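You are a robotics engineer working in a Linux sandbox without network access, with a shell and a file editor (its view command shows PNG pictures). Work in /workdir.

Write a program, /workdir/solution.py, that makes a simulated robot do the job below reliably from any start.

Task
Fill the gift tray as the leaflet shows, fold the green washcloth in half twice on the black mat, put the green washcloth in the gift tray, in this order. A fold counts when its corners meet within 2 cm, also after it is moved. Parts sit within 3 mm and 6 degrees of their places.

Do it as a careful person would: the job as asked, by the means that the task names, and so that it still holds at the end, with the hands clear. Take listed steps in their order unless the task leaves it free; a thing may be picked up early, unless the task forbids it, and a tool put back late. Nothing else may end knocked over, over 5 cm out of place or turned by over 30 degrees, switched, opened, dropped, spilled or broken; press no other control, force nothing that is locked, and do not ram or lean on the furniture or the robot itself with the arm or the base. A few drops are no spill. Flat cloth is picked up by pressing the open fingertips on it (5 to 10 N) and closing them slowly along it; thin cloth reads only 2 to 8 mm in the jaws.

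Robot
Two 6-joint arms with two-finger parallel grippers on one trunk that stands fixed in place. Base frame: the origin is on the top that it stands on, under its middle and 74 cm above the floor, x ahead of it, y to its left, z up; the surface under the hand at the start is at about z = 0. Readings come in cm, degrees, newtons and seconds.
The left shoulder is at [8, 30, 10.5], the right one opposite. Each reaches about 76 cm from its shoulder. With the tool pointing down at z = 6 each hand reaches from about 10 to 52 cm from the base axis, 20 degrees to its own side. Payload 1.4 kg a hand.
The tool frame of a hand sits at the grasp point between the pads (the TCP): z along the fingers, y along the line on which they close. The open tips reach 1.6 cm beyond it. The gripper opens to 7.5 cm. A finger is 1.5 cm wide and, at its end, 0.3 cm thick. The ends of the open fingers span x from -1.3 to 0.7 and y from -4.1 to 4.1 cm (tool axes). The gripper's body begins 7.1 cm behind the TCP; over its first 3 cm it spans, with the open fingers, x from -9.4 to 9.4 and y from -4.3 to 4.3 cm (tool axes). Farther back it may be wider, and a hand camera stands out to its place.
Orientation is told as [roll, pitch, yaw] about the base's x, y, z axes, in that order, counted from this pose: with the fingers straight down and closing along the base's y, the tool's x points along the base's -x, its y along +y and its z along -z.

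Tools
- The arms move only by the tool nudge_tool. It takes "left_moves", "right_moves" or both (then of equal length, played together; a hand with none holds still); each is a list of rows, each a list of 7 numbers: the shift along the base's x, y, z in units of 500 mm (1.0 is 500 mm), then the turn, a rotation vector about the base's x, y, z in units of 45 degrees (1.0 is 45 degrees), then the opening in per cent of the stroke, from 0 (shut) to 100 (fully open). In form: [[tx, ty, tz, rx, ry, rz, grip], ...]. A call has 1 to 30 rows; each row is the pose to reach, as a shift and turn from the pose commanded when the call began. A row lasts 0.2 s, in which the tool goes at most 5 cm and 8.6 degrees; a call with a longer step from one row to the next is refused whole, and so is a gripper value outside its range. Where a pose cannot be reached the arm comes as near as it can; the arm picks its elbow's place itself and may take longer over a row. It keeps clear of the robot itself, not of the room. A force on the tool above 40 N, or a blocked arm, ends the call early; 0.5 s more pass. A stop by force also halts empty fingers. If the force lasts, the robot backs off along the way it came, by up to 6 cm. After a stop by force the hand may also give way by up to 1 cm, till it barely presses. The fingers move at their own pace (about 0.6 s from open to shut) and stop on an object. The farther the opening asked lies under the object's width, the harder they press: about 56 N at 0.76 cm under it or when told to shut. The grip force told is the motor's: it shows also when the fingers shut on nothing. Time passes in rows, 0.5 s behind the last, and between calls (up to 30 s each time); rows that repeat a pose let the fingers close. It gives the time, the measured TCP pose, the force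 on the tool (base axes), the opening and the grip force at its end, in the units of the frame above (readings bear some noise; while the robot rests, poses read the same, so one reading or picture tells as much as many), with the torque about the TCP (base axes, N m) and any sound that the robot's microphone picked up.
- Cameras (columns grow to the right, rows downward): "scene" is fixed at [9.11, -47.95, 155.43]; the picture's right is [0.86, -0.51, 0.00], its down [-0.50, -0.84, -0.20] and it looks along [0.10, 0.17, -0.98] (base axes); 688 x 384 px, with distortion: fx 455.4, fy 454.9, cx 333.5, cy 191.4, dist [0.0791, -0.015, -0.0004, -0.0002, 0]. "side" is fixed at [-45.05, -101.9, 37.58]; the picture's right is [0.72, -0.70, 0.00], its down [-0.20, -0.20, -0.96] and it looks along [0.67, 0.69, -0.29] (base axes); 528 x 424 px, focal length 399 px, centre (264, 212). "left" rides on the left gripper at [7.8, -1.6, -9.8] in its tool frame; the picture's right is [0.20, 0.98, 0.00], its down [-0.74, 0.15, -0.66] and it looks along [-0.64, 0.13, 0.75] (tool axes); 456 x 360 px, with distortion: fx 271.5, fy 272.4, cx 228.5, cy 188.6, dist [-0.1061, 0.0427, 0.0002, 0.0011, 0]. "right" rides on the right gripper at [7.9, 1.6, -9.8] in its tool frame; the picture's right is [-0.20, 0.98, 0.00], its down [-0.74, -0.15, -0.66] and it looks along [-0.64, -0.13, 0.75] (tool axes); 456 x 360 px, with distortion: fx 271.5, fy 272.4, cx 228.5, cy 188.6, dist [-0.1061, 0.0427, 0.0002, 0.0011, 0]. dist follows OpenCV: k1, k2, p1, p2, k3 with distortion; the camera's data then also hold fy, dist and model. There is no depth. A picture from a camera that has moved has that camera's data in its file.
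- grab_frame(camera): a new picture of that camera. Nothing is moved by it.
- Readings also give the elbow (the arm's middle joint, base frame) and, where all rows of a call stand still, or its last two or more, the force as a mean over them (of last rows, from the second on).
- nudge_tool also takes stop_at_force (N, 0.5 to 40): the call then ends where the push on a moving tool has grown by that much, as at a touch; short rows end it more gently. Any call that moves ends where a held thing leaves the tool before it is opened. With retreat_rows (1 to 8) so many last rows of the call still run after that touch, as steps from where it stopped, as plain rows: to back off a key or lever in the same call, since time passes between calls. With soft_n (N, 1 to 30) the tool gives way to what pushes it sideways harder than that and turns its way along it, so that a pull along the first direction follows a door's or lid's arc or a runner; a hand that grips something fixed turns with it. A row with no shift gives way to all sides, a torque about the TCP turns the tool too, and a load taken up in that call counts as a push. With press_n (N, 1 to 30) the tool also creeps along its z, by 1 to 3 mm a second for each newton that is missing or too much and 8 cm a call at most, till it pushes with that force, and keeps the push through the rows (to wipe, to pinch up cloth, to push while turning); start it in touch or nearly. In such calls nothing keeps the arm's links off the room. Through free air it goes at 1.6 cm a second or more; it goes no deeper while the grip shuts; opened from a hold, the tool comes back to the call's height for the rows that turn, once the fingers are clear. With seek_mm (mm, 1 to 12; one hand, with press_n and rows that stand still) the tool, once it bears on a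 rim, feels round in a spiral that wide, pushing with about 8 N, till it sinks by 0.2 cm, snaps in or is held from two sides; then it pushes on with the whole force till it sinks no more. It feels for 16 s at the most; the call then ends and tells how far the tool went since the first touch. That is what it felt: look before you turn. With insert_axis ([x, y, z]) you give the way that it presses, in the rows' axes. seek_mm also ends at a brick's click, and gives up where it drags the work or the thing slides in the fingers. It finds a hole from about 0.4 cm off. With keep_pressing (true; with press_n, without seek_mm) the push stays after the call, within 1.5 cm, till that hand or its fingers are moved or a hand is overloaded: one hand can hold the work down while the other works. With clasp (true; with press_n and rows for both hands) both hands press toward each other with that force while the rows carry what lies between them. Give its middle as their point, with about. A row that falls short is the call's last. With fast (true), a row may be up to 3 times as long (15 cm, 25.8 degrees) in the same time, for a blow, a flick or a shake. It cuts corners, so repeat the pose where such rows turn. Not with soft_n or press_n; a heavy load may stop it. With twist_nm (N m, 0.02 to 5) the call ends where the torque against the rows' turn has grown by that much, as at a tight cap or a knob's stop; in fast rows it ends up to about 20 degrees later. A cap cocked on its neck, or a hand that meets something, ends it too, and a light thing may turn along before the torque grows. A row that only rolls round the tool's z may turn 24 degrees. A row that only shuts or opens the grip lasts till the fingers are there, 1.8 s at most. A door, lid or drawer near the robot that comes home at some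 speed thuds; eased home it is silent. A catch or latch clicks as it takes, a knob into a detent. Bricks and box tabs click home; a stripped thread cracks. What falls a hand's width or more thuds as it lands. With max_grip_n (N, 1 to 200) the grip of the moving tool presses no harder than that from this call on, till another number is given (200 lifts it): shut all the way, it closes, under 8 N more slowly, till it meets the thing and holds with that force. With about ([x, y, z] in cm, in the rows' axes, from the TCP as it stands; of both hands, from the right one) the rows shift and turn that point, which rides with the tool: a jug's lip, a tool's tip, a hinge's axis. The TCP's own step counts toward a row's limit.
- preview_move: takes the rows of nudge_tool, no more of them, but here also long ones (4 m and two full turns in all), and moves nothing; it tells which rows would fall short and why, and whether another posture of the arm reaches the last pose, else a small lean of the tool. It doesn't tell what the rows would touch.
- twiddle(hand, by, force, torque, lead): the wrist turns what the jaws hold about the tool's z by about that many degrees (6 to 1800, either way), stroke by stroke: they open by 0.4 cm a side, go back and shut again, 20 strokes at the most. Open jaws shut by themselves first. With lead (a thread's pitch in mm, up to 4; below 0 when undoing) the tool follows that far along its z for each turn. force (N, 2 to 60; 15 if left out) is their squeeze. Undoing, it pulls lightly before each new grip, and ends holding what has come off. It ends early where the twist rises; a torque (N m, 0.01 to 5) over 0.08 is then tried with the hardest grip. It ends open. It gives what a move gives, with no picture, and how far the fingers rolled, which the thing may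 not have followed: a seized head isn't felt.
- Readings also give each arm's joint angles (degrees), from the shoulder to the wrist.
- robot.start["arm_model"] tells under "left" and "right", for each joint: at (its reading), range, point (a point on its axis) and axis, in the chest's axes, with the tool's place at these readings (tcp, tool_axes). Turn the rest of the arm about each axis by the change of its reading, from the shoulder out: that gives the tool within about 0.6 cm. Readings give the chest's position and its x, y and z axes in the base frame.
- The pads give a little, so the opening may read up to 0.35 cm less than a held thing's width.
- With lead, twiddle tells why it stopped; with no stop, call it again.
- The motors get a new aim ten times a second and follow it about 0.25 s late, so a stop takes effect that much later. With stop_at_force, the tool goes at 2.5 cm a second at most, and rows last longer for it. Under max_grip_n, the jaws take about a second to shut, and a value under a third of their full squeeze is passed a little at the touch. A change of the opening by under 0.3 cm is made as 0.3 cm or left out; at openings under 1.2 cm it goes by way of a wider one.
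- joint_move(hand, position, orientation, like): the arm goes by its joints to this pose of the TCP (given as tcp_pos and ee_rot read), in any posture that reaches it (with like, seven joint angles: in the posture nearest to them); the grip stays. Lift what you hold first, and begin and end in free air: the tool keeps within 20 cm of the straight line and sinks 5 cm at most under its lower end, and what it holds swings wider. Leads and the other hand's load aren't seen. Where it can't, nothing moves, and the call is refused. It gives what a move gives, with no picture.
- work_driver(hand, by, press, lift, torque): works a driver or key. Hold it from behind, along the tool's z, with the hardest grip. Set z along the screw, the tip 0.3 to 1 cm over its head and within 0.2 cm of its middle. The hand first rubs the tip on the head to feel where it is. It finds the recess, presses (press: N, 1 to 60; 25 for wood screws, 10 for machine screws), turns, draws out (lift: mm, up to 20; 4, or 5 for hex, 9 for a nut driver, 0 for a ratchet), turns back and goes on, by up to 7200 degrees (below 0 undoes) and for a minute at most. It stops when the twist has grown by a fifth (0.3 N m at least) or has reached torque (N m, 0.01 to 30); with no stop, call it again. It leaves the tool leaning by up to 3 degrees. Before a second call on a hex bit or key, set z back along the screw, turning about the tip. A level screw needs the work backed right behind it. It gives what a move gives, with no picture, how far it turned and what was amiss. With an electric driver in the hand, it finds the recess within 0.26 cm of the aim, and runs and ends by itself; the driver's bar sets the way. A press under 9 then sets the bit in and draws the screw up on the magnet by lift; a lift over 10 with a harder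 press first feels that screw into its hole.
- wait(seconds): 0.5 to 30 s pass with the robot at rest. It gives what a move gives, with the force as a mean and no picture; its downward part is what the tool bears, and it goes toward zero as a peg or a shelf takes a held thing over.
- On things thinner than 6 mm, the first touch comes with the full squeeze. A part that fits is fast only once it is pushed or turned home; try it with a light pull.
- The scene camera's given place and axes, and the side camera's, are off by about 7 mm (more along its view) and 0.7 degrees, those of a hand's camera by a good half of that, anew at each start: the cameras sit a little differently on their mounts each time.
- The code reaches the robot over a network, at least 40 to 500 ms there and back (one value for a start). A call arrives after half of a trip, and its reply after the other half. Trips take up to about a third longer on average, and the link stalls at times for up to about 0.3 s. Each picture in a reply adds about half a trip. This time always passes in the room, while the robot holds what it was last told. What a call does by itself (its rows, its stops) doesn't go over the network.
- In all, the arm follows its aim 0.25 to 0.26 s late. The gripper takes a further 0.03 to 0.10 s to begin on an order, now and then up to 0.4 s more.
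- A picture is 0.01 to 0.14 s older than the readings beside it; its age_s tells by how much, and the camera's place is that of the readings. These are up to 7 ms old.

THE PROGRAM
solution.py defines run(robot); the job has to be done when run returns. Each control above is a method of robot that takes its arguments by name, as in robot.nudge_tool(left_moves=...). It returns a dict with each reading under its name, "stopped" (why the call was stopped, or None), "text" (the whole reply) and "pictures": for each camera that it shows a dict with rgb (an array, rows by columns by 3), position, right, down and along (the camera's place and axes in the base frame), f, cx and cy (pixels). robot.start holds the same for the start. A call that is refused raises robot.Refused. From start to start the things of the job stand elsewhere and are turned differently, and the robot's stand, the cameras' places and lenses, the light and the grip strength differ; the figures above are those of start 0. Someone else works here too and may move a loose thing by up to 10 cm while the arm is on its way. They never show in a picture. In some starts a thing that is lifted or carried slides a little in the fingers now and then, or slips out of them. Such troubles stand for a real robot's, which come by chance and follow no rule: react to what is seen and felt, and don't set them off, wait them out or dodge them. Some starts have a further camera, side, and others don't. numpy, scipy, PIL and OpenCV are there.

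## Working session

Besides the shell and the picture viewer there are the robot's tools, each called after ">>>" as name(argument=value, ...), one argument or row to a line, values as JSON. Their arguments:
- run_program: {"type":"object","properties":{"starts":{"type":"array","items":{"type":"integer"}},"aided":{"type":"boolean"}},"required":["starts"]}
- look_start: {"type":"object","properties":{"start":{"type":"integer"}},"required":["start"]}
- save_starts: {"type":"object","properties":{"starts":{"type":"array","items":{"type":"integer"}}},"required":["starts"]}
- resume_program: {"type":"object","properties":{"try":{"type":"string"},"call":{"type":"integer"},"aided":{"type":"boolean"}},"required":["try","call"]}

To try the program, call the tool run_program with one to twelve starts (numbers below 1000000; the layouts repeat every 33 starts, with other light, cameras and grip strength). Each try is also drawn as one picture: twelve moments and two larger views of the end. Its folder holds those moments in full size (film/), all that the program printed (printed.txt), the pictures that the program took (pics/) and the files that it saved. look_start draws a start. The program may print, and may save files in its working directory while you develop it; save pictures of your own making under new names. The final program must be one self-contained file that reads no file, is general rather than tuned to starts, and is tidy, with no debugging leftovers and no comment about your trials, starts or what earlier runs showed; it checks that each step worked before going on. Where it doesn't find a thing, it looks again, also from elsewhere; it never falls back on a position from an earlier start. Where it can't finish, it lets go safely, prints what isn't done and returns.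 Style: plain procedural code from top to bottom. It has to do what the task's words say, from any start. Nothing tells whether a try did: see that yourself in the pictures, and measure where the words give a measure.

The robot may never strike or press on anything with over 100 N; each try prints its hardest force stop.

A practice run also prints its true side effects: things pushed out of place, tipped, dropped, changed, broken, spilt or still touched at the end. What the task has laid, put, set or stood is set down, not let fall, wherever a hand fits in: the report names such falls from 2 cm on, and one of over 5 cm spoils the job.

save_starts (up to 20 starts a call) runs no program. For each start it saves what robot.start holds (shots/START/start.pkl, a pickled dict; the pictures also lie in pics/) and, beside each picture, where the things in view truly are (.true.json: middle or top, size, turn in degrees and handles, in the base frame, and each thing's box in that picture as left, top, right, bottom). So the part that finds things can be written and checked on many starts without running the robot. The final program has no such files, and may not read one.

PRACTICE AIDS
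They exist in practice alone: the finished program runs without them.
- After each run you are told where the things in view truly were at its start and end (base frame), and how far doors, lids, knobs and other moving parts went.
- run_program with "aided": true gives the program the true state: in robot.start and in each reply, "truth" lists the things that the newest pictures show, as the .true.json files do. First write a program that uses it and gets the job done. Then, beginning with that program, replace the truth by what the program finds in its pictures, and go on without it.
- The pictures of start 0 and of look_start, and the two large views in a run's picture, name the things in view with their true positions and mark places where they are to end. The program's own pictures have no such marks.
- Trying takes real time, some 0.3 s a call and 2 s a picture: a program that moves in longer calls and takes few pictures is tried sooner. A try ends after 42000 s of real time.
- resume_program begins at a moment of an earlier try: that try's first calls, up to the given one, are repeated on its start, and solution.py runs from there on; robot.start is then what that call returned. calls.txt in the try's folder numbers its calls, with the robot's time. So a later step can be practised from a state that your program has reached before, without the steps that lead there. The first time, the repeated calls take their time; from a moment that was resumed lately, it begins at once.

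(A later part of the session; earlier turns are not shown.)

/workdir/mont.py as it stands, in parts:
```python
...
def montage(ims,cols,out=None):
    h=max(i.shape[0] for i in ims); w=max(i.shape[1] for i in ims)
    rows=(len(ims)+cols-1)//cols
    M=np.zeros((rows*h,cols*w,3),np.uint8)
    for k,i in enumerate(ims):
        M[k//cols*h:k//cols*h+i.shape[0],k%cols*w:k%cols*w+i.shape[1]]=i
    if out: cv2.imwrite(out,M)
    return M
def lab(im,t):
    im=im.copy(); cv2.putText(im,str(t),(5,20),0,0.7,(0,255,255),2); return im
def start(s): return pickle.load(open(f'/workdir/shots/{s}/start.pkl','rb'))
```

View /workdir/v/a.png

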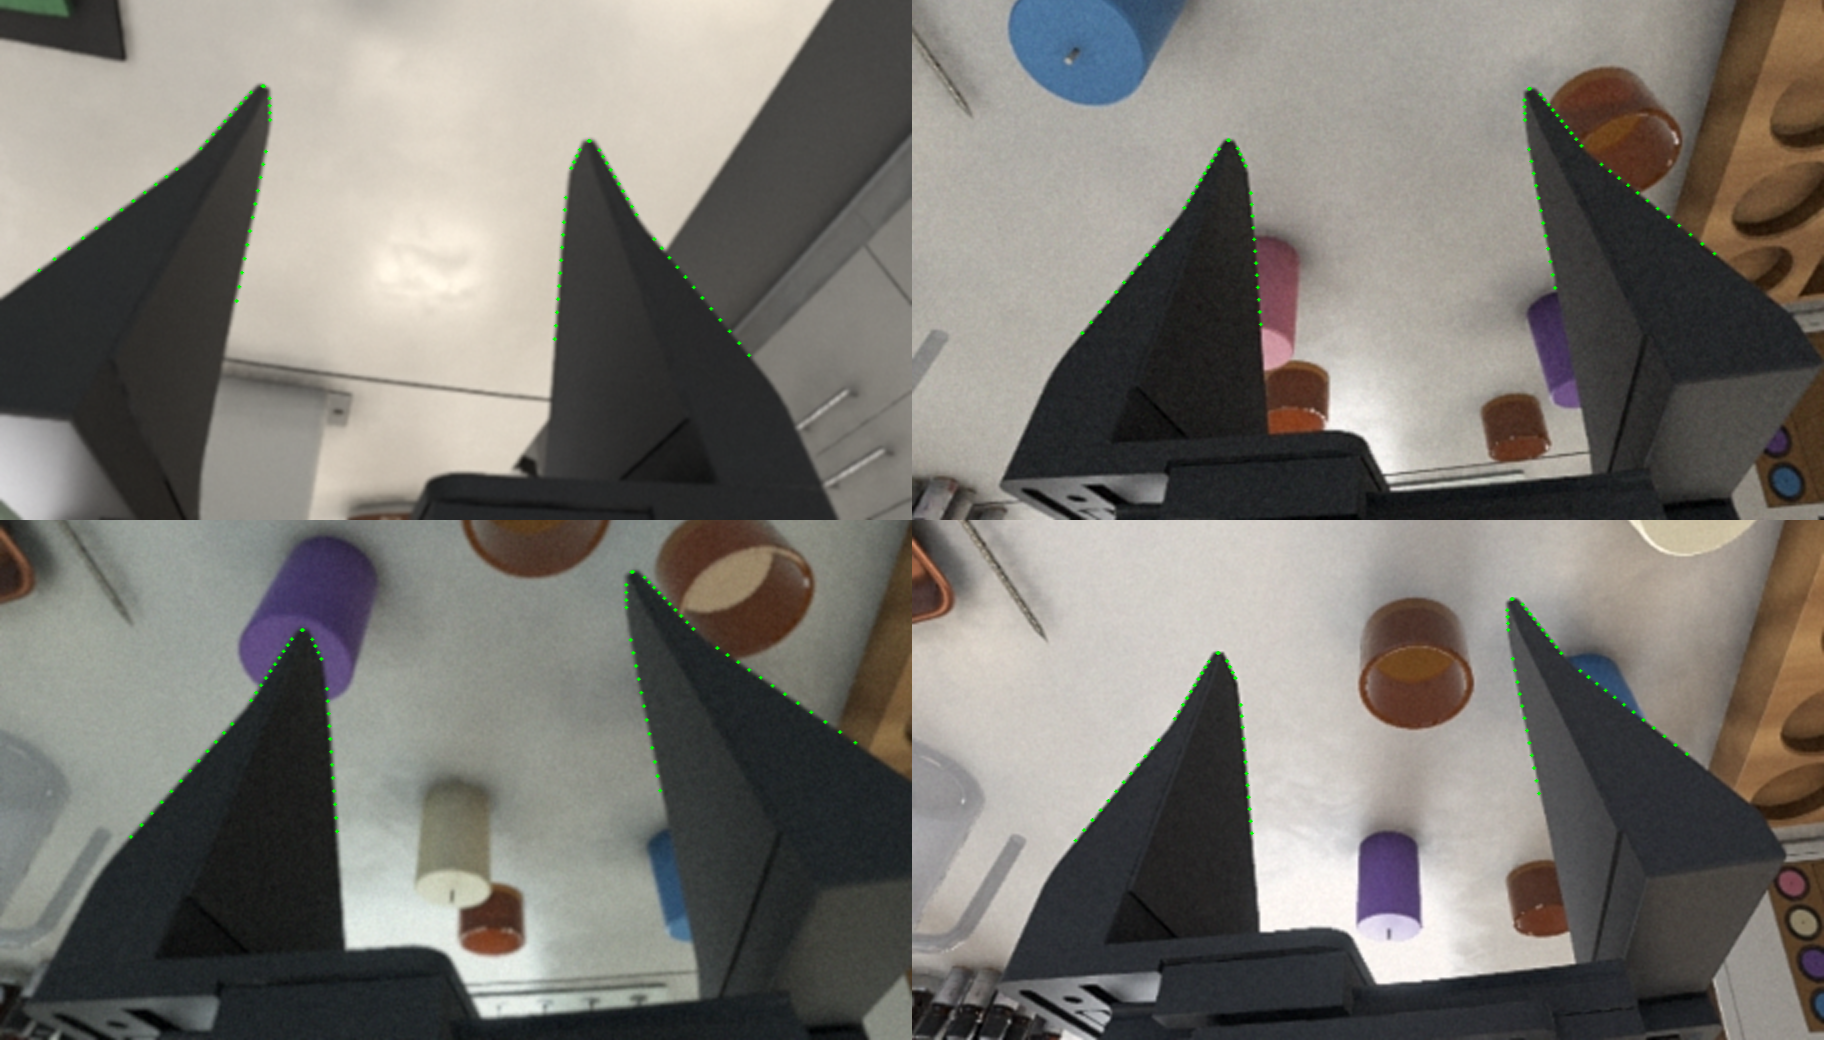

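```bash
cd /workdir; ls; cat src/dev0.py; cat src/exp.py
```

```text
all.txt
cal.pkl
cv.py
geo.py
mont.py
pics
runs
shots
solution.py
src
start0
t1.py
t2.py
t3.py
t4.py
up.py
v
import numpy as np, time, pickle, os, cv2
from scipy.spatial.transform import Rotation as Rot
DOWN=np.diag([-1.,1.,-1.])
SIDE={'left':1,'right':-1}
S={}
def rot(rpy): return Rot.from_euler('xyz',rpy,degrees=True).as_matrix()@DOWN
def ori(yaw=0,lean=0):
    """lean>0: fingers point away from the camera side"""
    return Rot.from_euler('ZY',[yaw,-lean],degrees=True).as_matrix()@DOWN
def ik(hand,p,R):
    p=np.asarray(p,float); s=SIDE[hand]
    w=p+R@np.array([-4.4,0,-16.5])-np.array([6,30*s,10.5])
    az=np.arctan2(w[...,1],w[...,0])
    e=np.stack([np.cos(az),np.sin(az),0*az],-1); t=np.stack([-np.sin(az),np.cos(az),0*az],-1)
    a=R[...,2]; ae=(a*e).sum(-1); at=(a*t).sum(-1)
    pitch=np.arctan2(ae,a[...,2])%(2*np.pi)
    r=np.hypot(w[...,0],w[...,1])-2-7.46*np.sin(pitch); z=w[...,2]-7.46*np.cos(pitch)
    L1,L2=26.4,25.23; d=np.hypot(r,z)
    c=(d*d-L1*L1-L2*L2)/(2*L1*L2); bend=np.arccos(np.clip(c,-1,1))
    j2=np.arctan2(r,z)-np.arctan2(L2*np.sin(bend),L1+L2*np.cos(bend))
    j4=np.degrees(bend)+13.75; j2=np.degrees(j2); j5=np.degrees(pitch)-j2-j4
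    x0=e*np.cos(pitch)[...,None]; x0[...,2]=-np.sin(pitch); y0=np.cross(a,x0)
    j7=np.degrees(np.arctan2((R[...,0]*y0).sum(-1),(R[...,0]*x0).sum(-1)))
    return np.stack([-s*np.degrees(az),j2,j4,j5,90+s*np.degrees(np.arcsin(at)),-s*j7],-1),L1+L2-d
def init(robot):
    S['robot']=robot; S['r']=dict(robot.start); S['grip']={h:robot.start[h+'_finger_gap']/7.5*100 for h in SIDE}; S['log']=[]
def pose(h): return np.array(S['r'][h+'_tcp_pos']),rot(S['r'][h+'_ee_rot'])
def note(r,tag=''):
    S['r']=r
    print(f"{tag} t={r['time_s']}",*[f"| {h[0]} {r[h+'_tcp_pos']} {r[h+'_ee_rot']} F{r[h+'_force']} g{r[h+'_finger_gap']}" for h in S.get('show',SIDE)],r['stopped'] or '')
def run_path(paths,tag='',hold=0,step=3.0,turn=7.0,**k):
    """paths: hand -> list of (pos,R,grip) way points"""
    cur={h:pose(h)+(S['grip'][h],) for h in paths}; dense={h:[] for h in paths}; st=dict(cur)
    for i in range(len(next(iter(paths.values())))):
        n=1
        for h in paths:
            p,R,g=paths[h][i]; n=max(n,np.linalg.norm(p-cur[h][0])/step,np.degrees(Rot.from_matrix(R@cur[h][1].T).magnitude())/turn)
        n=int(np.ceil(n))
        for h in paths:
            p,R,g=paths[h][i]; p0,R0,g0=cur[h]; rv=Rot.from_matrix(R@R0.T).as_rotvec()
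            for j in range(1,n+1): dense[h].append((p0+(np.array(p)-p0)*j/n,Rot.from_rotvec(rv*j/n).as_matrix()@R0,g))
            cur[h]=(np.array(p,float),R,g)
    for h in paths: dense[h]+=[dense[h][-1]]*hold
    N=len(dense[h])
    for a in range(0,N,30):
        args={h+'_moves':[list((p-st[h][0])/50)+list(Rot.from_matrix(R@st[h][1].T).as_rotvec(degrees=True)/45)+[float(np.clip(g,0,100))] for p,R,g in dense[h][a:a+30]] for h in paths}
        t=time.time(); r=S['robot'].nudge_tool(**args,**k); note(r,f'{tag}[{time.time()-t:.1f}s]')
        for h in paths: st[h]=dense[h][min(a+30,N)-1]; S['grip'][h]=st[h][2]
        if r['stopped']: break
    return r
def go(h,p=None,R=None,g=None,d=None,**k):
    p0,R0=pose(h)
    p=p0 if p is None else np.array(p,float)
    if d is not None: p=p+d
    return run_path({h:[(p,R0 if R is None else R,S['grip'][h] if g is None else g)]},**k)
def pic(c,tag=''):
    r=S['robot'].grab_frame(camera=c); p=r['pictures'][c]
    S['log'].append(dict(cam=c,tag=tag,pic=p,truth=r.get('truth'),r={k:v for k,v in S['r'].items() if k not in('pictures','truth','text','arm_model')})); 
    if 'truth' in r: S['truth']=r['truth']
    return p
def dump(): pickle.dump(S['log'],open('log.pkl','wb'))
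def true(name): return [t for t in S.get('truth',[]) if t['name']==name]
import builtins
_f=open('out.txt','w')
def print(*a,**k): builtins.print(*a,**k,file=_f,flush=True)
def cloth(tag):
    pic('scene',tag); pic('side',tag); t=true('green washcloth')[0]; print('CLOTH',tag,t['own_corners'],t['top_z'],t.get('lies_open')); return np.array(t['own_corners'])
def pinch(hs,g0,f=7):
    rows={h+'_moves':[[0,0,0,0,0,0,g0]]*8+[[0,0,0,0,0,0,g0*(1-(i+1)/10)] for i in range(10)]+[[0,0,0,0,0,0,0]]*2 for h in hs}
    t=time.time(); r=S['robot'].nudge_tool(**rows,press_n=f); note(r,f'pinch {time.time()-t:.1f}'); print(r['text'].split('chest axes')[1])
    for h in hs: S['grip'][h]=0
def run(robot):
    init(robot); v=int(os.getcwd().split('start')[-1]); v={0:0,1:1,2:2,4:3,5:4,6:5}[v]
    go('right',d=[0,0,2.5]); h='left'
    if v<4:
        yaw,ins,g,l0,l1=[(0,2.5,55,0,0),(0,1.0,65,0,0),(-90,1.2,55,0,0),(-90,1.2,55,0,-35)][v]
        R=ori(yaw,l0); p=np.array([29.2,15.7-ins,3.0])
        go(h,p+[0,0,5],R,g); go(h,p,R); pinch([h],g); pic(h,'pinched'); cloth('pinched')
        yc=1.6; rad=p[1]-yc
        arc=[(np.array([29.2+.6*a/180,yc+rad*np.cos(np.radians(a)),2.2+.85*rad*np.sin(np.radians(a))+1.0*a/180]),ori(yaw,l0+(l1-l0)*a/180),0) for a in range(15,181,15)]
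        run_path({h:arc[:3]},step=2); cloth('45')
        run_path({h:arc[3:6]},step=2); cloth('90')
        run_path({h:arc[6:]},step=2); cloth('180'); pic(h,'180')
        go(h,g=50,hold=2); go(h,d=[0,0,8]); pic(h,'end'); go(h,(25,25,12),ori(-45)); cloth('end')
    else:
        far=v==4; H=['left','right']; g=55
        R={'left':ori(0),'right':ori(0)}
        P={'left':np.array([42.2 if far else 16.2,13,3]),'right':np.array([42.8 if far else 16.8,-9.8,3])}
        go('right',(25,-25,14),ori(0))
        run_path({h:[(P[h]+[0,0,8],R[h],g),(P[h],R[h],g)] for h in H}); pinch(H,g); cloth('pinched'); pic('left')
        sg=1 if far else -1
        arc={h:[(np.array([P[h][0]-sg*13+sg*13*np.cos(np.radians(a)),P[h][1],2.2+11*np.sin(np.radians(a))+1.0*a/180]),ori(0,sg*20*a/180),0) for a in range(15,181,15)] for h in H}
        run_path({h:arc[h][:3] for h in H},step=2); cloth('45')
        run_path({h:arc[h][3:6] for h in H},step=2); cloth('90')
        run_path({h:arc[h][6:] for h in H},step=2); cloth('180'); pic('left','180')
        run_path({h:[pose(h)+(50,)] for h in H},hold=2); run_path({h:[(pose(h)[0]+[0,0,8],pose(h)[1],50)] for h in H}); pic('left','end')
        run_path({h:[(np.array([25,28*SIDE[h],13]),ori(0),50)] for h in H}); cloth('end')
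    dump()
```

```bash
cd /workdir; cat mont.py geo.py up.py cv.py; cat t2.py; cat t3.py; cat t4.py
```

```text
import cv2,numpy as np,pickle
def montage(ims,cols,out=None):
    h=max(i.shape[0] for i in ims); w=max(i.shape[1] for i in ims)
    rows=(len(ims)+cols-1)//cols
    M=np.zeros((rows*h,cols*w,3),np.uint8)
    for k,i in enumerate(ims):
        M[k//cols*h:k//cols*h+i.shape[0],k%cols*w:k%cols*w+i.shape[1]]=i
    if out: cv2.imwrite(out,M)
    return M
def lab(im,t):
    im=im.copy(); cv2.putText(im,str(t),(5,20),0,0.7,(0,255,255),2); return im
def start(s): return pickle.load(open(f'/workdir/shots/{s}/start.pkl','rb'))
import numpy as np,cv2
def proj(c,P):
    P=np.asarray(P,float); d=P-c['position']
    x=d@c['right']; y=d@c['down']; z=d@c['along']
    x=x/z;y=y/z
    k=c.get('dist')
    if k is not None:
        r2=x*x+y*y; g=1+k[0]*r2+k[1]*r2**2+k[4]*r2**3
        x,y=x*g+2*k[2]*x*y+k[3]*(r2+2*x*x), y*g+k[2]*(r2+2*y*y)+2*k[3]*x*y
    return np.stack([c['f']*x+c['cx'],c.get('fy',c['f'])*y+c['cy']],-1)
def rect(c,o,u,v,w,h,s):
    a,b=np.meshgrid(np.arange(int(w*s))/s,np.arange(int(h*s))/s)
    P=np.array(o)+a[...,None]*np.array(u)+b[...,None]*np.array(v)
    m=proj(c,P).astype(np.float32)
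    return cv2.remap(np.ascontiguousarray(c['rgb'][...,::-1]),m[...,0],m[...,1],cv2.INTER_CUBIC)
import sys,cv2
# up.py in out scale [x0 y0 x1 y1]
a=sys.argv
im=cv2.imread(a[1]); s=float(a[3])
if len(a)>4:
    x0,y0,x1,y1=map(int,a[4:8]); im=im[y0:y1,x0:x1]
cv2.imwrite(a[2],cv2.resize(im,None,fx=s,fy=s,interpolation=cv2.INTER_CUBIC))
import sys
from mont import *; from geo import *
def crop(c,P,half,size=380):
    q=proj(c,P); d=(np.array(P)-c['position'])@c['along']; h=half*c['f']/d
    M=np.array([[size/2/h,0,size/2-q[0]*size/2/h],[0,size/2/h,size/2-q[1]*size/2/h]])
    return cv2.warpAffine(np.ascontiguousarray(c['rgb'][...,::-1]),M,(size,size),flags=cv2.INTER_CUBIC)
if __name__=='__main__':
  ims=[]
  for d in sys.argv[3:]:
    for e in pickle.load(open(f'runs/{d}/log.pkl','rb')):
        if e['cam'] in sys.argv[1].split(','):
            c=e['pic']; y0=31 if int(d.split('start')[1])%33 in(13,19,24) else 1
            ims.append(lab(crop(c,[30,y0,3],21,int(1900/int(sys.argv[2]))) if e['cam'] in('scene','side') else cv2.resize(c['rgb'][...,::-1],(int(1900/int(sys.argv[2])),int(1500/int(sys.argv[2])))),d.split('start')[1]+' '+e['tag']))
  montage(ims,int(sys.argv[2]),'v/a.png')
from mont import *; from geo import *
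from scipy.optimize import least_squares
from scipy.spatial.transform import Rotation as Rot
import sys
np.set_printoptions(precision=2,suppress=True,linewidth=200)
def moved(c,x):
    d=dict(c); R=Rot.from_rotvec(x[3:6]).as_matrix()
    for k in('right','down','along'): d[k]=R@c[k]
    d['position']=c['position']+x[:3]; return d
def model(g):
    sp,y0,r,yi,zr,x0=g; zt=2.8
    t=np.linspace(0,2*np.pi,48,endpoint=False); P=[];N=[];K=[]
    for x in(-1.5,-.5,.5,1.5):
        n=np.c_[np.cos(t),np.sin(t),0*t]; P.append([x0+x*sp,y0,zr]+r*n); N.append(n); K+=[0]*48
    def line(a,b,n,k,m=40):
        P.append(np.linspace(a,b,m)); N.append(np.tile(n,(m,1))); K.extend([k]*m)
    line([17,-46.2,zt],[40.6,-46.2,zt],[0,-1,0],1); line([17,-46.2,0],[40.6,-46.2,0],[0,-1,0],2)
    line([41,-45.8,zt],[41,-39,zt],[1,0,0],1,15); line([41,-38,2.8],[41,-18.2,2.8],[1,0,0],1)
    line([16.6,-45.8,zt],[16.6,-39,zt],[-1,0,0],1,15);line([16.6,-38,2.8],[16.6,-18.2,2.8],[-1,0,0],1); line([16.6,-45.8,0],[16.6,-18.2,0],[-1,0,0],2)
    line([17,-17.8,2.8],[40.6,-17.8,2.8],[0,1,0],1)
    line([17.5,yi,zt],[40,yi,zt],[0,-1,0],3)
    return np.vstack(P),np.vstack(N).astype(float),np.array(K)
def search(ch,q,n,reach):
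    s=np.arange(-reach-1,reach+1.01,.5); t=np.c_[-n[:,1],n[:,0]]
    prof=0
    for o in(-1.5,0,1.5):
        m=(q[:,None]+s[None,:,None]*n[:,None]+o*t[:,None]).astype(np.float32)
        prof=prof+cv2.remap(ch,m[...,0],m[...,1],cv2.INTER_LINEAR,borderMode=cv2.BORDER_REPLICATE)/3
    d=prof[:,2:]-prof[:,:-2]; s=s[1:-1]
    i=np.clip(d.argmax(1),1,len(s)-2); k=np.arange(len(q)); a,b,c=d[k,i-1],d[k,i],d[k,i+1]
    return s[i]+.5*np.clip((a-c)/np.minimum(2*(a-2*b+c),-1e-9),-1,1),b
def assoc(c,g,reach):
    P,N,K=model(g); rgb=c['rgb'].astype(np.float32)
    lum=cv2.GaussianBlur(rgb@np.float32([.3,.59,.11])/100,(0,0),.7)
    q=proj(c,P); T=np.cross([0,0,1],N); t=proj(c,P+.02*T)-q; n=np.c_[-t[:,1],t[:,0]]; n/=np.linalg.norm(n,axis=1)[:,None]
    n*=np.sign(((proj(c,P+.02*N)-q)*n).sum(1))[:,None]
    face=((c['position']-P)*N).sum(1)
    ok=(q[:,0]>3)&(q[:,0]<452)&(q[:,1]>3)&(q[:,1]<356)&((P-c['position'])@c['along']>4)&((K==0)|(K==3)|((K==1)&(face<-1))|((K==2)&(face>1)))
    b=cv2.GaussianBlur(rgb,(0,0),1.5); wood=(b[...,0]>1.4*b[...,2])&(b[...,0]>30)
    dark=cv2.dilate(((b.max(2)<75)&~wood).astype(np.uint8),np.ones((7,7)))
    qi=np.clip(q,0,[455,359]).astype(int); ok&=dark[qi[:,1],qi[:,0]]==0
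    ok&=~((K==0)&(face>0.9*c['position'][2]-2.5))
    o,s=search(lum,q,n,reach); ok&=s>0.02
    return ok,q+o[:,None]*n,n,np.minimum(s/0.08,1),K
def res(c,g,A):
    ok,q,n,w,K=A; return (((proj(c,model(g)[0])-q)*n).sum(1)*w)[ok]
g=np.array([6,-42.3,2.6,-38.4,2.65,28.8]); C=[]
E=[]
for s in(0,1,2):
    L=[e for e in pickle.load(open(f'runs/004_start{s}/log.pkl','rb')) if e['cam']=='right']
    for i in(0,1,2,3,4,5,6,7,8,9,10,13,14,15,16): E.append((s,i,L[i]))

def jac(f,n):
    r=f(np.zeros(n)); return r,np.stack([(f(np.eye(n)[i]*1e-5)-r)/1e-5 for i in range(n)],1)
for s,i,e in E:
    c=e['pic']
    for reach in(20,14,9,5,3,2,2):
        A=assoc(c,g,reach)
        for it in range(4):
            r,J=jac(lambda x:res(moved(c,x),g,A),6); w=1/(1+(r/(reach/3))**2)
            x=-np.linalg.solve(J.T@(J*w[:,None])+np.diag([1,1,1,400,400,400])*reach,J.T@(w*r)); c=moved(c,x)
    C.append(c)
for it in range(8):
    As=[assoc(c,g,2) for c in C]
    good=[k for k in range(len(C)) if np.median(abs(res(C[k],g,As[k])))<0.5]
    H=np.zeros((6+6*len(good),)*2); bb=np.zeros(len(H))
    for j,k in enumerate(good):
        r,J=jac(lambda x:res(moved(C[k],x[6:]),g+x[:6],As[k]),12); w=1/(1+(r/.5)**2); ix=np.r_[0:6,6+6*j:12+6*j]
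        H[np.ix_(ix,ix)]+=J.T@(J*w[:,None]); bb[ix]+=J.T@(w*r)
    x=-np.linalg.solve(H+1e-3*np.eye(len(H)),bb); g=g+x[:6]
    for j,k in enumerate(good): C[k]=moved(C[k],x[6+6*j:12+6*j])
print(np.round(g,3).tolist(),len(good))
out=[]
for (s,i,e),c,A in zip(E,C,As):
    c0=e['pic']; B=lambda c:np.c_[c['right'],c['down'],c['along']]; dR=B(c)@B(c0).T; p=np.array(e['r']['right_tcp_pos'])
    pt=c['position']+dR@(p-c0['position'])
    print(s,i,p,e['r']['right_ee_rot'],'dp',pt-p,'drot',Rot.from_matrix(dR).as_rotvec(degrees=True),'%.2f'%np.median(abs(res(c,g,A))),A[0].sum())
    out.append((s,i,e,c))
pickle.dump(out,open('cal.pkl','wb'))
montage([rect(C[k],[14,-48,2.8],[1,0,0],[0,1,0],30,14,30) for k in(0,5,9,15,24,39)],2,'v/a.png')
import pickle,numpy as np
from scipy.optimize import least_squares
exec(open('src/dev0.py').read())
np.set_printoptions(precision=2,suppress=True,linewidth=200)
C=pickle.load(open('cal.pkl','rb'))
B=lambda c:np.c_[c['right'],c['down'],c['along']]
def axes(h,p,R):
    s=SIDE[h]; w=p+R@[-4.4,0,-16.5]; b=np.array([6,30*s,10.5]); e=(w-b)*[1,1,0]; e/=np.linalg.norm(e); t=np.cross([0,0,1],e)
    q=np.radians(ik(h,p,R)[0]); u=lambda a:e*np.sin(a)+np.array([0,0,np.cos(a)])
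    sh=b+2*e; el=sh+26.4*u(q[1]); wr=w-7.46*u(q[1:4].sum())
    return [(b,np.array([0,0,1.])),(sh,t),(el,t),(wr,t),(w,np.cross(t,u(q[1:4].sum()))),(w,R[:,2])]
for s in range(3):
    D=[c for c in C if c[0]==s]
    def res(x):
        out=[]
        for _,i,e,c in D:
            p=np.array(e['r']['right_tcp_pos']); R=rot(e['r']['right_ee_rot']); c0=e['pic']
            P=c0['position']+R@x[6:9]; Q=Rot.from_rotvec(R@np.radians(x[9:12])).as_matrix()@B(c0)
            for (o,a),d in list(zip(axes('right',p,R),x[:6]))[::-1]:
                M=Rot.from_rotvec(a*np.radians(d)).as_matrix(); P=o+M@(P-o); Q=M@Q
            P=P+x[12:15]
            dR=Q@B(c).T; tip=c['position']+B(c)@B(c0).T@(p-c0['position'])
            out.append(np.r_[P+dR@(tip-c['position'])-tip,Rot.from_matrix(dR).as_rotvec(degrees=True)])
        return np.array(out)
    x=least_squares(lambda x:np.r_[(res(x)/[.1,.1,.1,.4,.4,.2]).ravel(),x/np.r_[[2]*6,[.4]*3,[.4]*3,[float(os.environ.get('B',.01))]*3]],np.zeros(15),loss='soft_l1').x
    print(s,x[:6],x[6:9],x[9:12],x[12:]); r=res(x); print(r.std(0))
    if s==0: print(r)
from mont import *; from geo import *
exec(open('src/dev0.py').read())
np.set_printoptions(precision=2,suppress=True,linewidth=200)
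src=open('t2.py').read(); exec(src[src.index('def moved'):src.index('def model')]); exec(src[src.index('def search'):src.index('def assoc')])
def jac(f,n):
    r=f(np.zeros(n)); return r,np.stack([(f(np.eye(n)[i]*1e-5)-r)/1e-5 for i in range(n)],1)
def totool(c,r,h):
    p=np.array(r[h+'_tcp_pos']); R=rot(r[h+'_ee_rot']); d=dict(c); d['position']=R.T@(c['position']-p)
    for k in('right','down','along'): d[k]=R.T@c[k]
    return d
D=[]
for s in range(40):
    d=start(s)
    for h in SIDE: D.append((h,s,totool(d['pictures'][h],d,h),d[h+'_finger_gap']))
for h in SIDE:
    print(h,*[np.round(np.mean([d[2][k] for d in D if d[0]==h],0),4).tolist() for k in('position','right','down','along')],np.std([d[2]['position'] for d in D if d[0]==h],0))
def model(g,gap):
    xf1,t1,zk,tk,xfk,tb,xfb,xb1,zb1,xb2=g; P=[];N=[]
    for s in(1,-1):
        y=gap/2
        def line(a,b,n,m,lo=.12,hi=.9):
            a=np.array(a)*[1,s,1];b=np.array(b)*[1,s,1]; u=np.linspace(lo,hi,m)[:,None]; P.append(a+u*(b-a)); N.append(np.tile(np.array(n)*[1,s,1],(m,1)))
            T.append(np.tile(b-a,(m,1)))
        if s==1: T=[]
        line([xf1,y+t1,1.6],[xfk,y+tk,zk],[0,1,0],10); line([xfk,y+tk,zk],[xfb,y+tb,-4.5],[0,1,0],12)
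        line([xb1,y,zb1],[xb2,y,-2],[0,-1,0],12); line([xf1,y,1.6],[xb1,y,zb1],[0,-1,0],4,.25,.75)
        line([xf1,y,1.6],[xf1,y+t1,1.6],[0,0,1],2,.45,.55)
    return np.vstack(P),np.vstack(N).astype(float),np.vstack(T)
g=np.array([.7,.3,-1,.9,.7,2.7,.7,-1.3,1.4,-5])
def assoc(c,g,gap,reach):
    P,N,T=model(g,gap); lum=cv2.GaussianBlur(c['rgb'].astype(np.float32).max(2)/100,(0,0),.6)
    q=proj(c,P); t=proj(c,P+.002*T)-q; n=np.c_[-t[:,1],t[:,0]]; n/=np.linalg.norm(n,axis=1)[:,None]; n*=np.sign(((proj(c,P+.02*N)-q)*n).sum(1))[:,None]
    o,s=search(lum,q,n,reach); return s>.05,q+o[:,None]*n,n,np.minimum(s/.15,1)
def res(c,g,gap,A): return (((proj(c,model(g,gap)[0])-A[1])*A[2]).sum(1)*A[3])[A[0]]
PR=np.diag([1/.4**2]*3+[1/np.radians(.5)**2]*3)
X=[np.zeros(6) for d in D]
for k,(h,s,c,gap) in enumerate(D):
    for reach in(25,16,10,6):
        A=assoc(moved(c,X[k]),g,gap,reach)
        for it in range(3):
            r,J=jac(lambda x:res(moved(c,X[k]+x),g,gap,A),6); w=1/(1+(r/(reach/3))**2)*.1
            X[k]=X[k]-np.linalg.solve(J.T@(J*w[:,None])+PR,J.T@(w*r)+PR@X[k])
g0=g.copy(); n=len(g)
for it in range(14):
    H=np.zeros((n+6*len(D),)*2); b=np.zeros(len(H)); H[:n,:n]=np.diag([400,1,1,1,4,1,4,4,1,1]); b[:n]=H[:n,:n]@(g-g0); med=[]
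    for k,(h,s,c,gap) in enumerate(D):
        A=assoc(moved(c,X[k]),g,gap,6 if it<6 else 3)
        r,J=jac(lambda x:res(moved(c,X[k]+x[n:]),g+x[:n],gap,A),n+6); w=1/(1+(r/(2 if it<6 else .7))**2); ix=np.r_[0:n,n+6*k:n+6+6*k]; med.append(np.median(abs(r)))
        H[np.ix_(ix,ix)]+=J.T@(J*w[:,None]); b[ix]+=J.T@(w*r); H[np.ix_(ix[n:],ix[n:])]+=PR; b[ix[n:]]+=PR@X[k]
    x=-np.linalg.solve(H,b); g=g+x[:n]; X=[X[k]+x[n+6*k:n+6+6*k] for k in range(len(D))]
print(g.round(2).tolist(),np.array(med)); X=np.array(X); X[:,3:]*=57.3
for i in(0,1): print(X[i::2].mean(0),X[i::2].std(0))
print(X[1:6:2]); X[:,3:]/=57.3
ims=[]
for k in(0,1,3,5):
    h,s,c,gap=D[k]; im=cv2.resize(c['rgb'][...,::-1],None,fx=2,fy=2,interpolation=cv2.INTER_CUBIC)
    for a in proj(moved(c,X[k]),model(g,gap)[0])*2+.5: cv2.circle(im,(int(a[0]*16),int(a[1]*16)),20,(0,255,0),-1,cv2.LINE_AA,4)
    ims.append(im[200:])
montage(ims,2,'v/a.png')
```

View /workdir/start0/pics/000_scene.png

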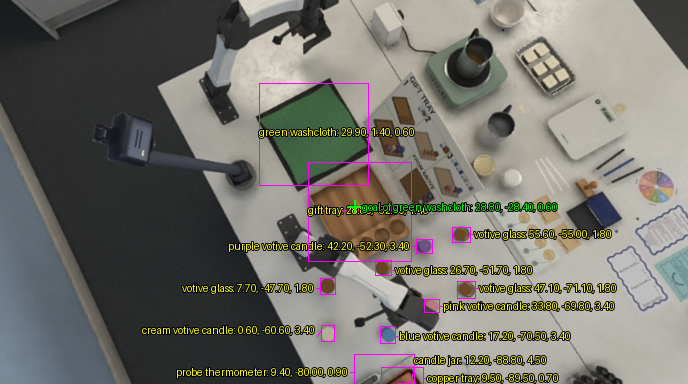

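```bash
cd /workdir; python3 -c "
from mont import *
ims=[lab(start(s)['pictures']['scene']['rgb'][...,::-1],s) for s in range(12)]
montage(ims,3,'v/a.png')
L=pickle.load(open('runs/004_start0/log.pkl','rb'))
ims=[lab(e['pic']['rgb'][...,::-1],i) for i,e in enumerate(L) if e['cam']=='right']
montage(ims[:16],4,'v/b.png')
"; head -c 3000 all.txt; cat shots/0/pics/*scene.true.json | head -c 4000
```

```text
--- 0
   black mat [29.8, 1.5, 0.3] [32.0, 31.0] -90.0 
   blue votive candle [17.2, -70.5, 3.4] [4.2, 4.2, 6.7] 107.0 
   candle jar [12.2, -88.8, 4.5] [7.2, 7.2, 8.6] -150.0 
   copper tray [9.5, -89.5, 0.7] [13.7, 19.2, 1.4] -88.0 
   cream votive candle [0.6, -60.6, 3.4] [4.2, 4.2, 6.7] -79.0 
   gift tray [28.8, -28.4, 0.6] [20.0, 23.2] -90.0 
   gift tray [28.8, -32.0, 1.4] [28.4, 24.4, 2.8] -90.0 
   green washcloth [29.9, 1.4, 0.6] None None [[14.9, 15.6, 0.6], [15.6, -12.5, 0.6], [44.0, -12.3, 0.6], [43.3, 15.8, 0.6]]
   jar lid [12.2, -88.8, 8.4] [7.4, 7.4, 1.4] -150.0 
   pink votive candle [33.8, -69.8, 3.4] [4.2, 4.2, 6.7] -14.0 
   probe thermometer [9.4, -80.0, 0.9] [24.3, 2.7, 1.7] 0.0 
   purple votive candle [42.2, -52.3, 3.4] [4.2, 4.2, 6.7] -54.0 
   votive glass [7.7, -47.7, 1.8] [5.0, 5.0, 3.6] 134.0 
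   votive glass [26.7, -51.7, 1.8] [5.0, 5.0, 3.6] -12.0 
   votive glass [47.1, -71.1, 1.8] [5.0, 5.0, 3.6] 94.0 
   votive glass [55.6, -55.0, 1.8] [5.0, 5.0, 3.6] 164.0 
--- 1
   black mat [29.8, 1.5, 0.3] [32.0, 31.0] -90.0 
   blue votive candle [44.4, -54.1, 3.4] [4.2, 4.2, 6.7] 150.0 
   candle jar [12.2, -88.8, 4.5] [7.2, 7.2, 8.6] -150.0 
   copper tray [9.5, -89.5, 0.7] [13.7, 19.2, 1.4] -88.0 
   cream votive candle [37.6, -67.9, 3.4] [4.2, 4.2, 6.7] 59.0 
   gift tray [28.8, -28.4, 0.6] [20.0, 23.2] -90.0 
   green washcloth [29.9, 1.4, 0.6] None None [[14.9, 15.6, 0.6], [15.6, -12.5, 0.6], [44.0, -12.3, 0.6], [43.3, 15.8, 0.6]]
   jar lid [12.2, -88.8, 8.4] [7.4, 7.4, 1.4] -150.0 
   pink votive candle [31.1, -53.9, 3.4] [4.2, 4.2, 6.7] 78.0 
   plastic beaker [4.9, -90.0, 3.5] [5.2, 5.2, 6.6] -58.0 
   probe thermometer [9.4, -80.0, 0.9] [24.3, 2.7, 1.7] 0.0 
   purple votive candle [21.5, -70.1, 3.4] [4.2, 4.2, 6.7] 135.0 
   votive glass [18.6, -61.1, 1.8] [5.0, 5.0, 3.6] -178.0 
   votive glass [23.5, -53.9, 1.8] [5.0, 5.0, 3.6] -2.0 
   votive glass [4.7, -63.2, 1.8] [5.0, 5.0, 3.6] 134.0 
   votive glass [49.9, -67.6, 1.8] [5.0, 5.0, 3.6] 126.0 
--- 2
   black mat [29.8, 1.5, 0.3] [32.0, 31.0] -90.0 
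   blue votive candle [29.7, -54.4, 3.4] [4.2, 4.2, 6.7] 44.0 
   candle jar [12.2, -88.8, 4.5] [7.2, 7.2, 8.6] -150.0 
   copper tray [9.5, -89.5, 0.7] [13.7, 19.2, 1.4] -88.0 
   cream votive candle [17.4, -52.9, 3.4] [4.2, 4.2, 6.7] 138.0 
   gift tray [28.8, -28.4, 0.6] [20.0, 23.2] -90.0 
   green washcloth [29.9, 1.4, 0.6] None None [[14.9, 15.6, 0.6], [15.6, -12.5, 0.6], [44.0, -12.3, 0.6], [43.3, 15.8, 0.6]]
   jar lid [12.2, -88.8, 8.4] [7.4, 7.4, 1.4] -150.0 
   pink votive candle [1.6, -66.6, 3.4] [4.2, 4.2, 6.7] 9.0 
   plastic beaker [4.9, -90.0, 3.5] [5.2, 5.2, 6.6] -58.0 
   probe thermometer [9.4, -80.0, 0.9] [24.3, 2.7, 1.7] 0.0 
   purple votive candle [42.6, -66.8, 3.4] [4.2, 4.2, 6.7] -61.0 
   votive glass [9.1, -58.2, 1.8] [5.0, 5.0, 3.6] 98.0 
   votive glass [25.5, -62.6, 1.8] [5.0, 5.0, 3.6] -44.0 
   votive glass [48.6, -56.4, 1.8] [5.0, 5.0, 3.6] -52.0 
   votive glass [38.4, -51.4, 1.8{"time_s": 0.0, "things": [{"name": "votive glass", "centre": [7.7, -47.7, 1.8], "size": [5.0, 5.0, 3.6], "yaw": 134.0, "tilt": 0, "foot_top_z": [0.0, 3.6], "box": [320, 278, 335, 294]}, {"name": "pink votive candle", "centre": [33.8, -69.8, 3.4], "size": [4.2, 4.2, 6.7], "yaw": -14.0, "tilt": 0, "foot_top_z": [0.0, 6.7], "box": [424, 299, 439, 312]}, {"name": "votive glass", "centre": [26.7, -51.7, 1.8], "size": [5.0, 5.0, 3.6], "yaw": -12.0, "tilt": 0, "foot_top_z": [0.0, 3.6], "box": [375, 260, 391, 275]}, {"name": "cream votive candle", "centre": [0.6, -60.6, 3.4], "size": [4.2, 4.2, 6.7], "yaw": -79.0, "tilt": 0, "foot_top_z": [0.0, 6.7], "box": [321, 325, 334, 341]}, {"name": "votive glass", "centre": [47.1, -71.1, 1.8], "size": [5.0, 5.0, 3.6], "yaw": 94.0, "tilt": 0, "foot_top_z": [0.0, 3.6], "box": [457, 281, 475, 298]}, {"name": "purple votive candle",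 "centre": [42.2, -52.3, 3.4], "size": [4.2, 4.2, 6.7], "yaw": -54.0, "tilt": 0, "foot_top_z": [0.0, 6.7], "box": [416, 239, 432, 253]}, {"name": "votive glass", "centre": [55.6, -55.0, 1.8], "size": [5.0, 5.0, 3.6], "yaw": 164.0, "tilt": 0, "foot_top_z": [0.0, 3.6], "box": [452, 227, 470, 242]}, {"name": "blue votive candle", "centre": [17.2, -70.5, 3.4], "size": [4.2, 4.2, 6.7], "yaw": 107.0, "tilt": 0, "foot_top_z": [0.0, 6.7], "box": [380, 326, 395, 343]}, {"name": "green washcloth", "centre": [29.9, 1.4, 0.6], "corners": [[14.9, 15.6, 0.6], [15.6, -12.5, 0.6], [44.0, -12.3, 0.6], [43.3, 15.8, 0.6]], "top_z": 0.7, "own_corners": [[14.9, 15.6, 0.6], [15.6, -12.5, 0.6], [44.0, -12.3, 0.6], [43.3, 15.8, 0.6]], "lies_open": 1.0, "box": [259, 83, 368, 185]}, {"name": "black mat", "top": [29.8, 1.5, 0.3], "size": [32.0, 31.0], "yaw": -90.0}, {"name": "gift tray", "top": [28.8, -28.4, 0.6], "size": [20.0, 23.2], "yaw": -90.0}, {"name": "probe thermometer", "centre": [9.4, -80.0, 0.9], "size": [24.3, 2.7, 1.7], "yaw": 0.0, "tilt": 0, "foot_top_z": [0.0, 1.7], "box": [354, 354, 414, 385]}, {"name": "jar lid", "centre": [12.2, -88.8, 8.4], "size": [7.4, 7.4, 1.4], "yaw": -150.0, "tilt": 0, "foot_top_z": [7.7, 9.1]}, {"name": "candle jar", "centre": [12.2, -88.8, 4.5], "size": [7.2, 7.2, 8.6], "yaw": -150.0, "tilt": 0, "foot_top_z": [0.2, 8.8], "box": [397, 383, 410, 385]}, {"name": "gift tray", "centre": [28.8, -32.0, 1.4], "size": [28.4, 24.4, 2.8], "yaw": -90.0, "tilt": 0, "foot_top_z": [0.0, 2.8], "box": [308, 162, 411, 261]}, {"name": "copper tray", "centre": [9.5, -89.5, 0.7], "size": [13.7, 19.2, 1.4], "yaw": -88.0, "tilt": 0, "foot_top_z": [0.0, 1.4], "box": [381, 367, 423, 386]}]}
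```

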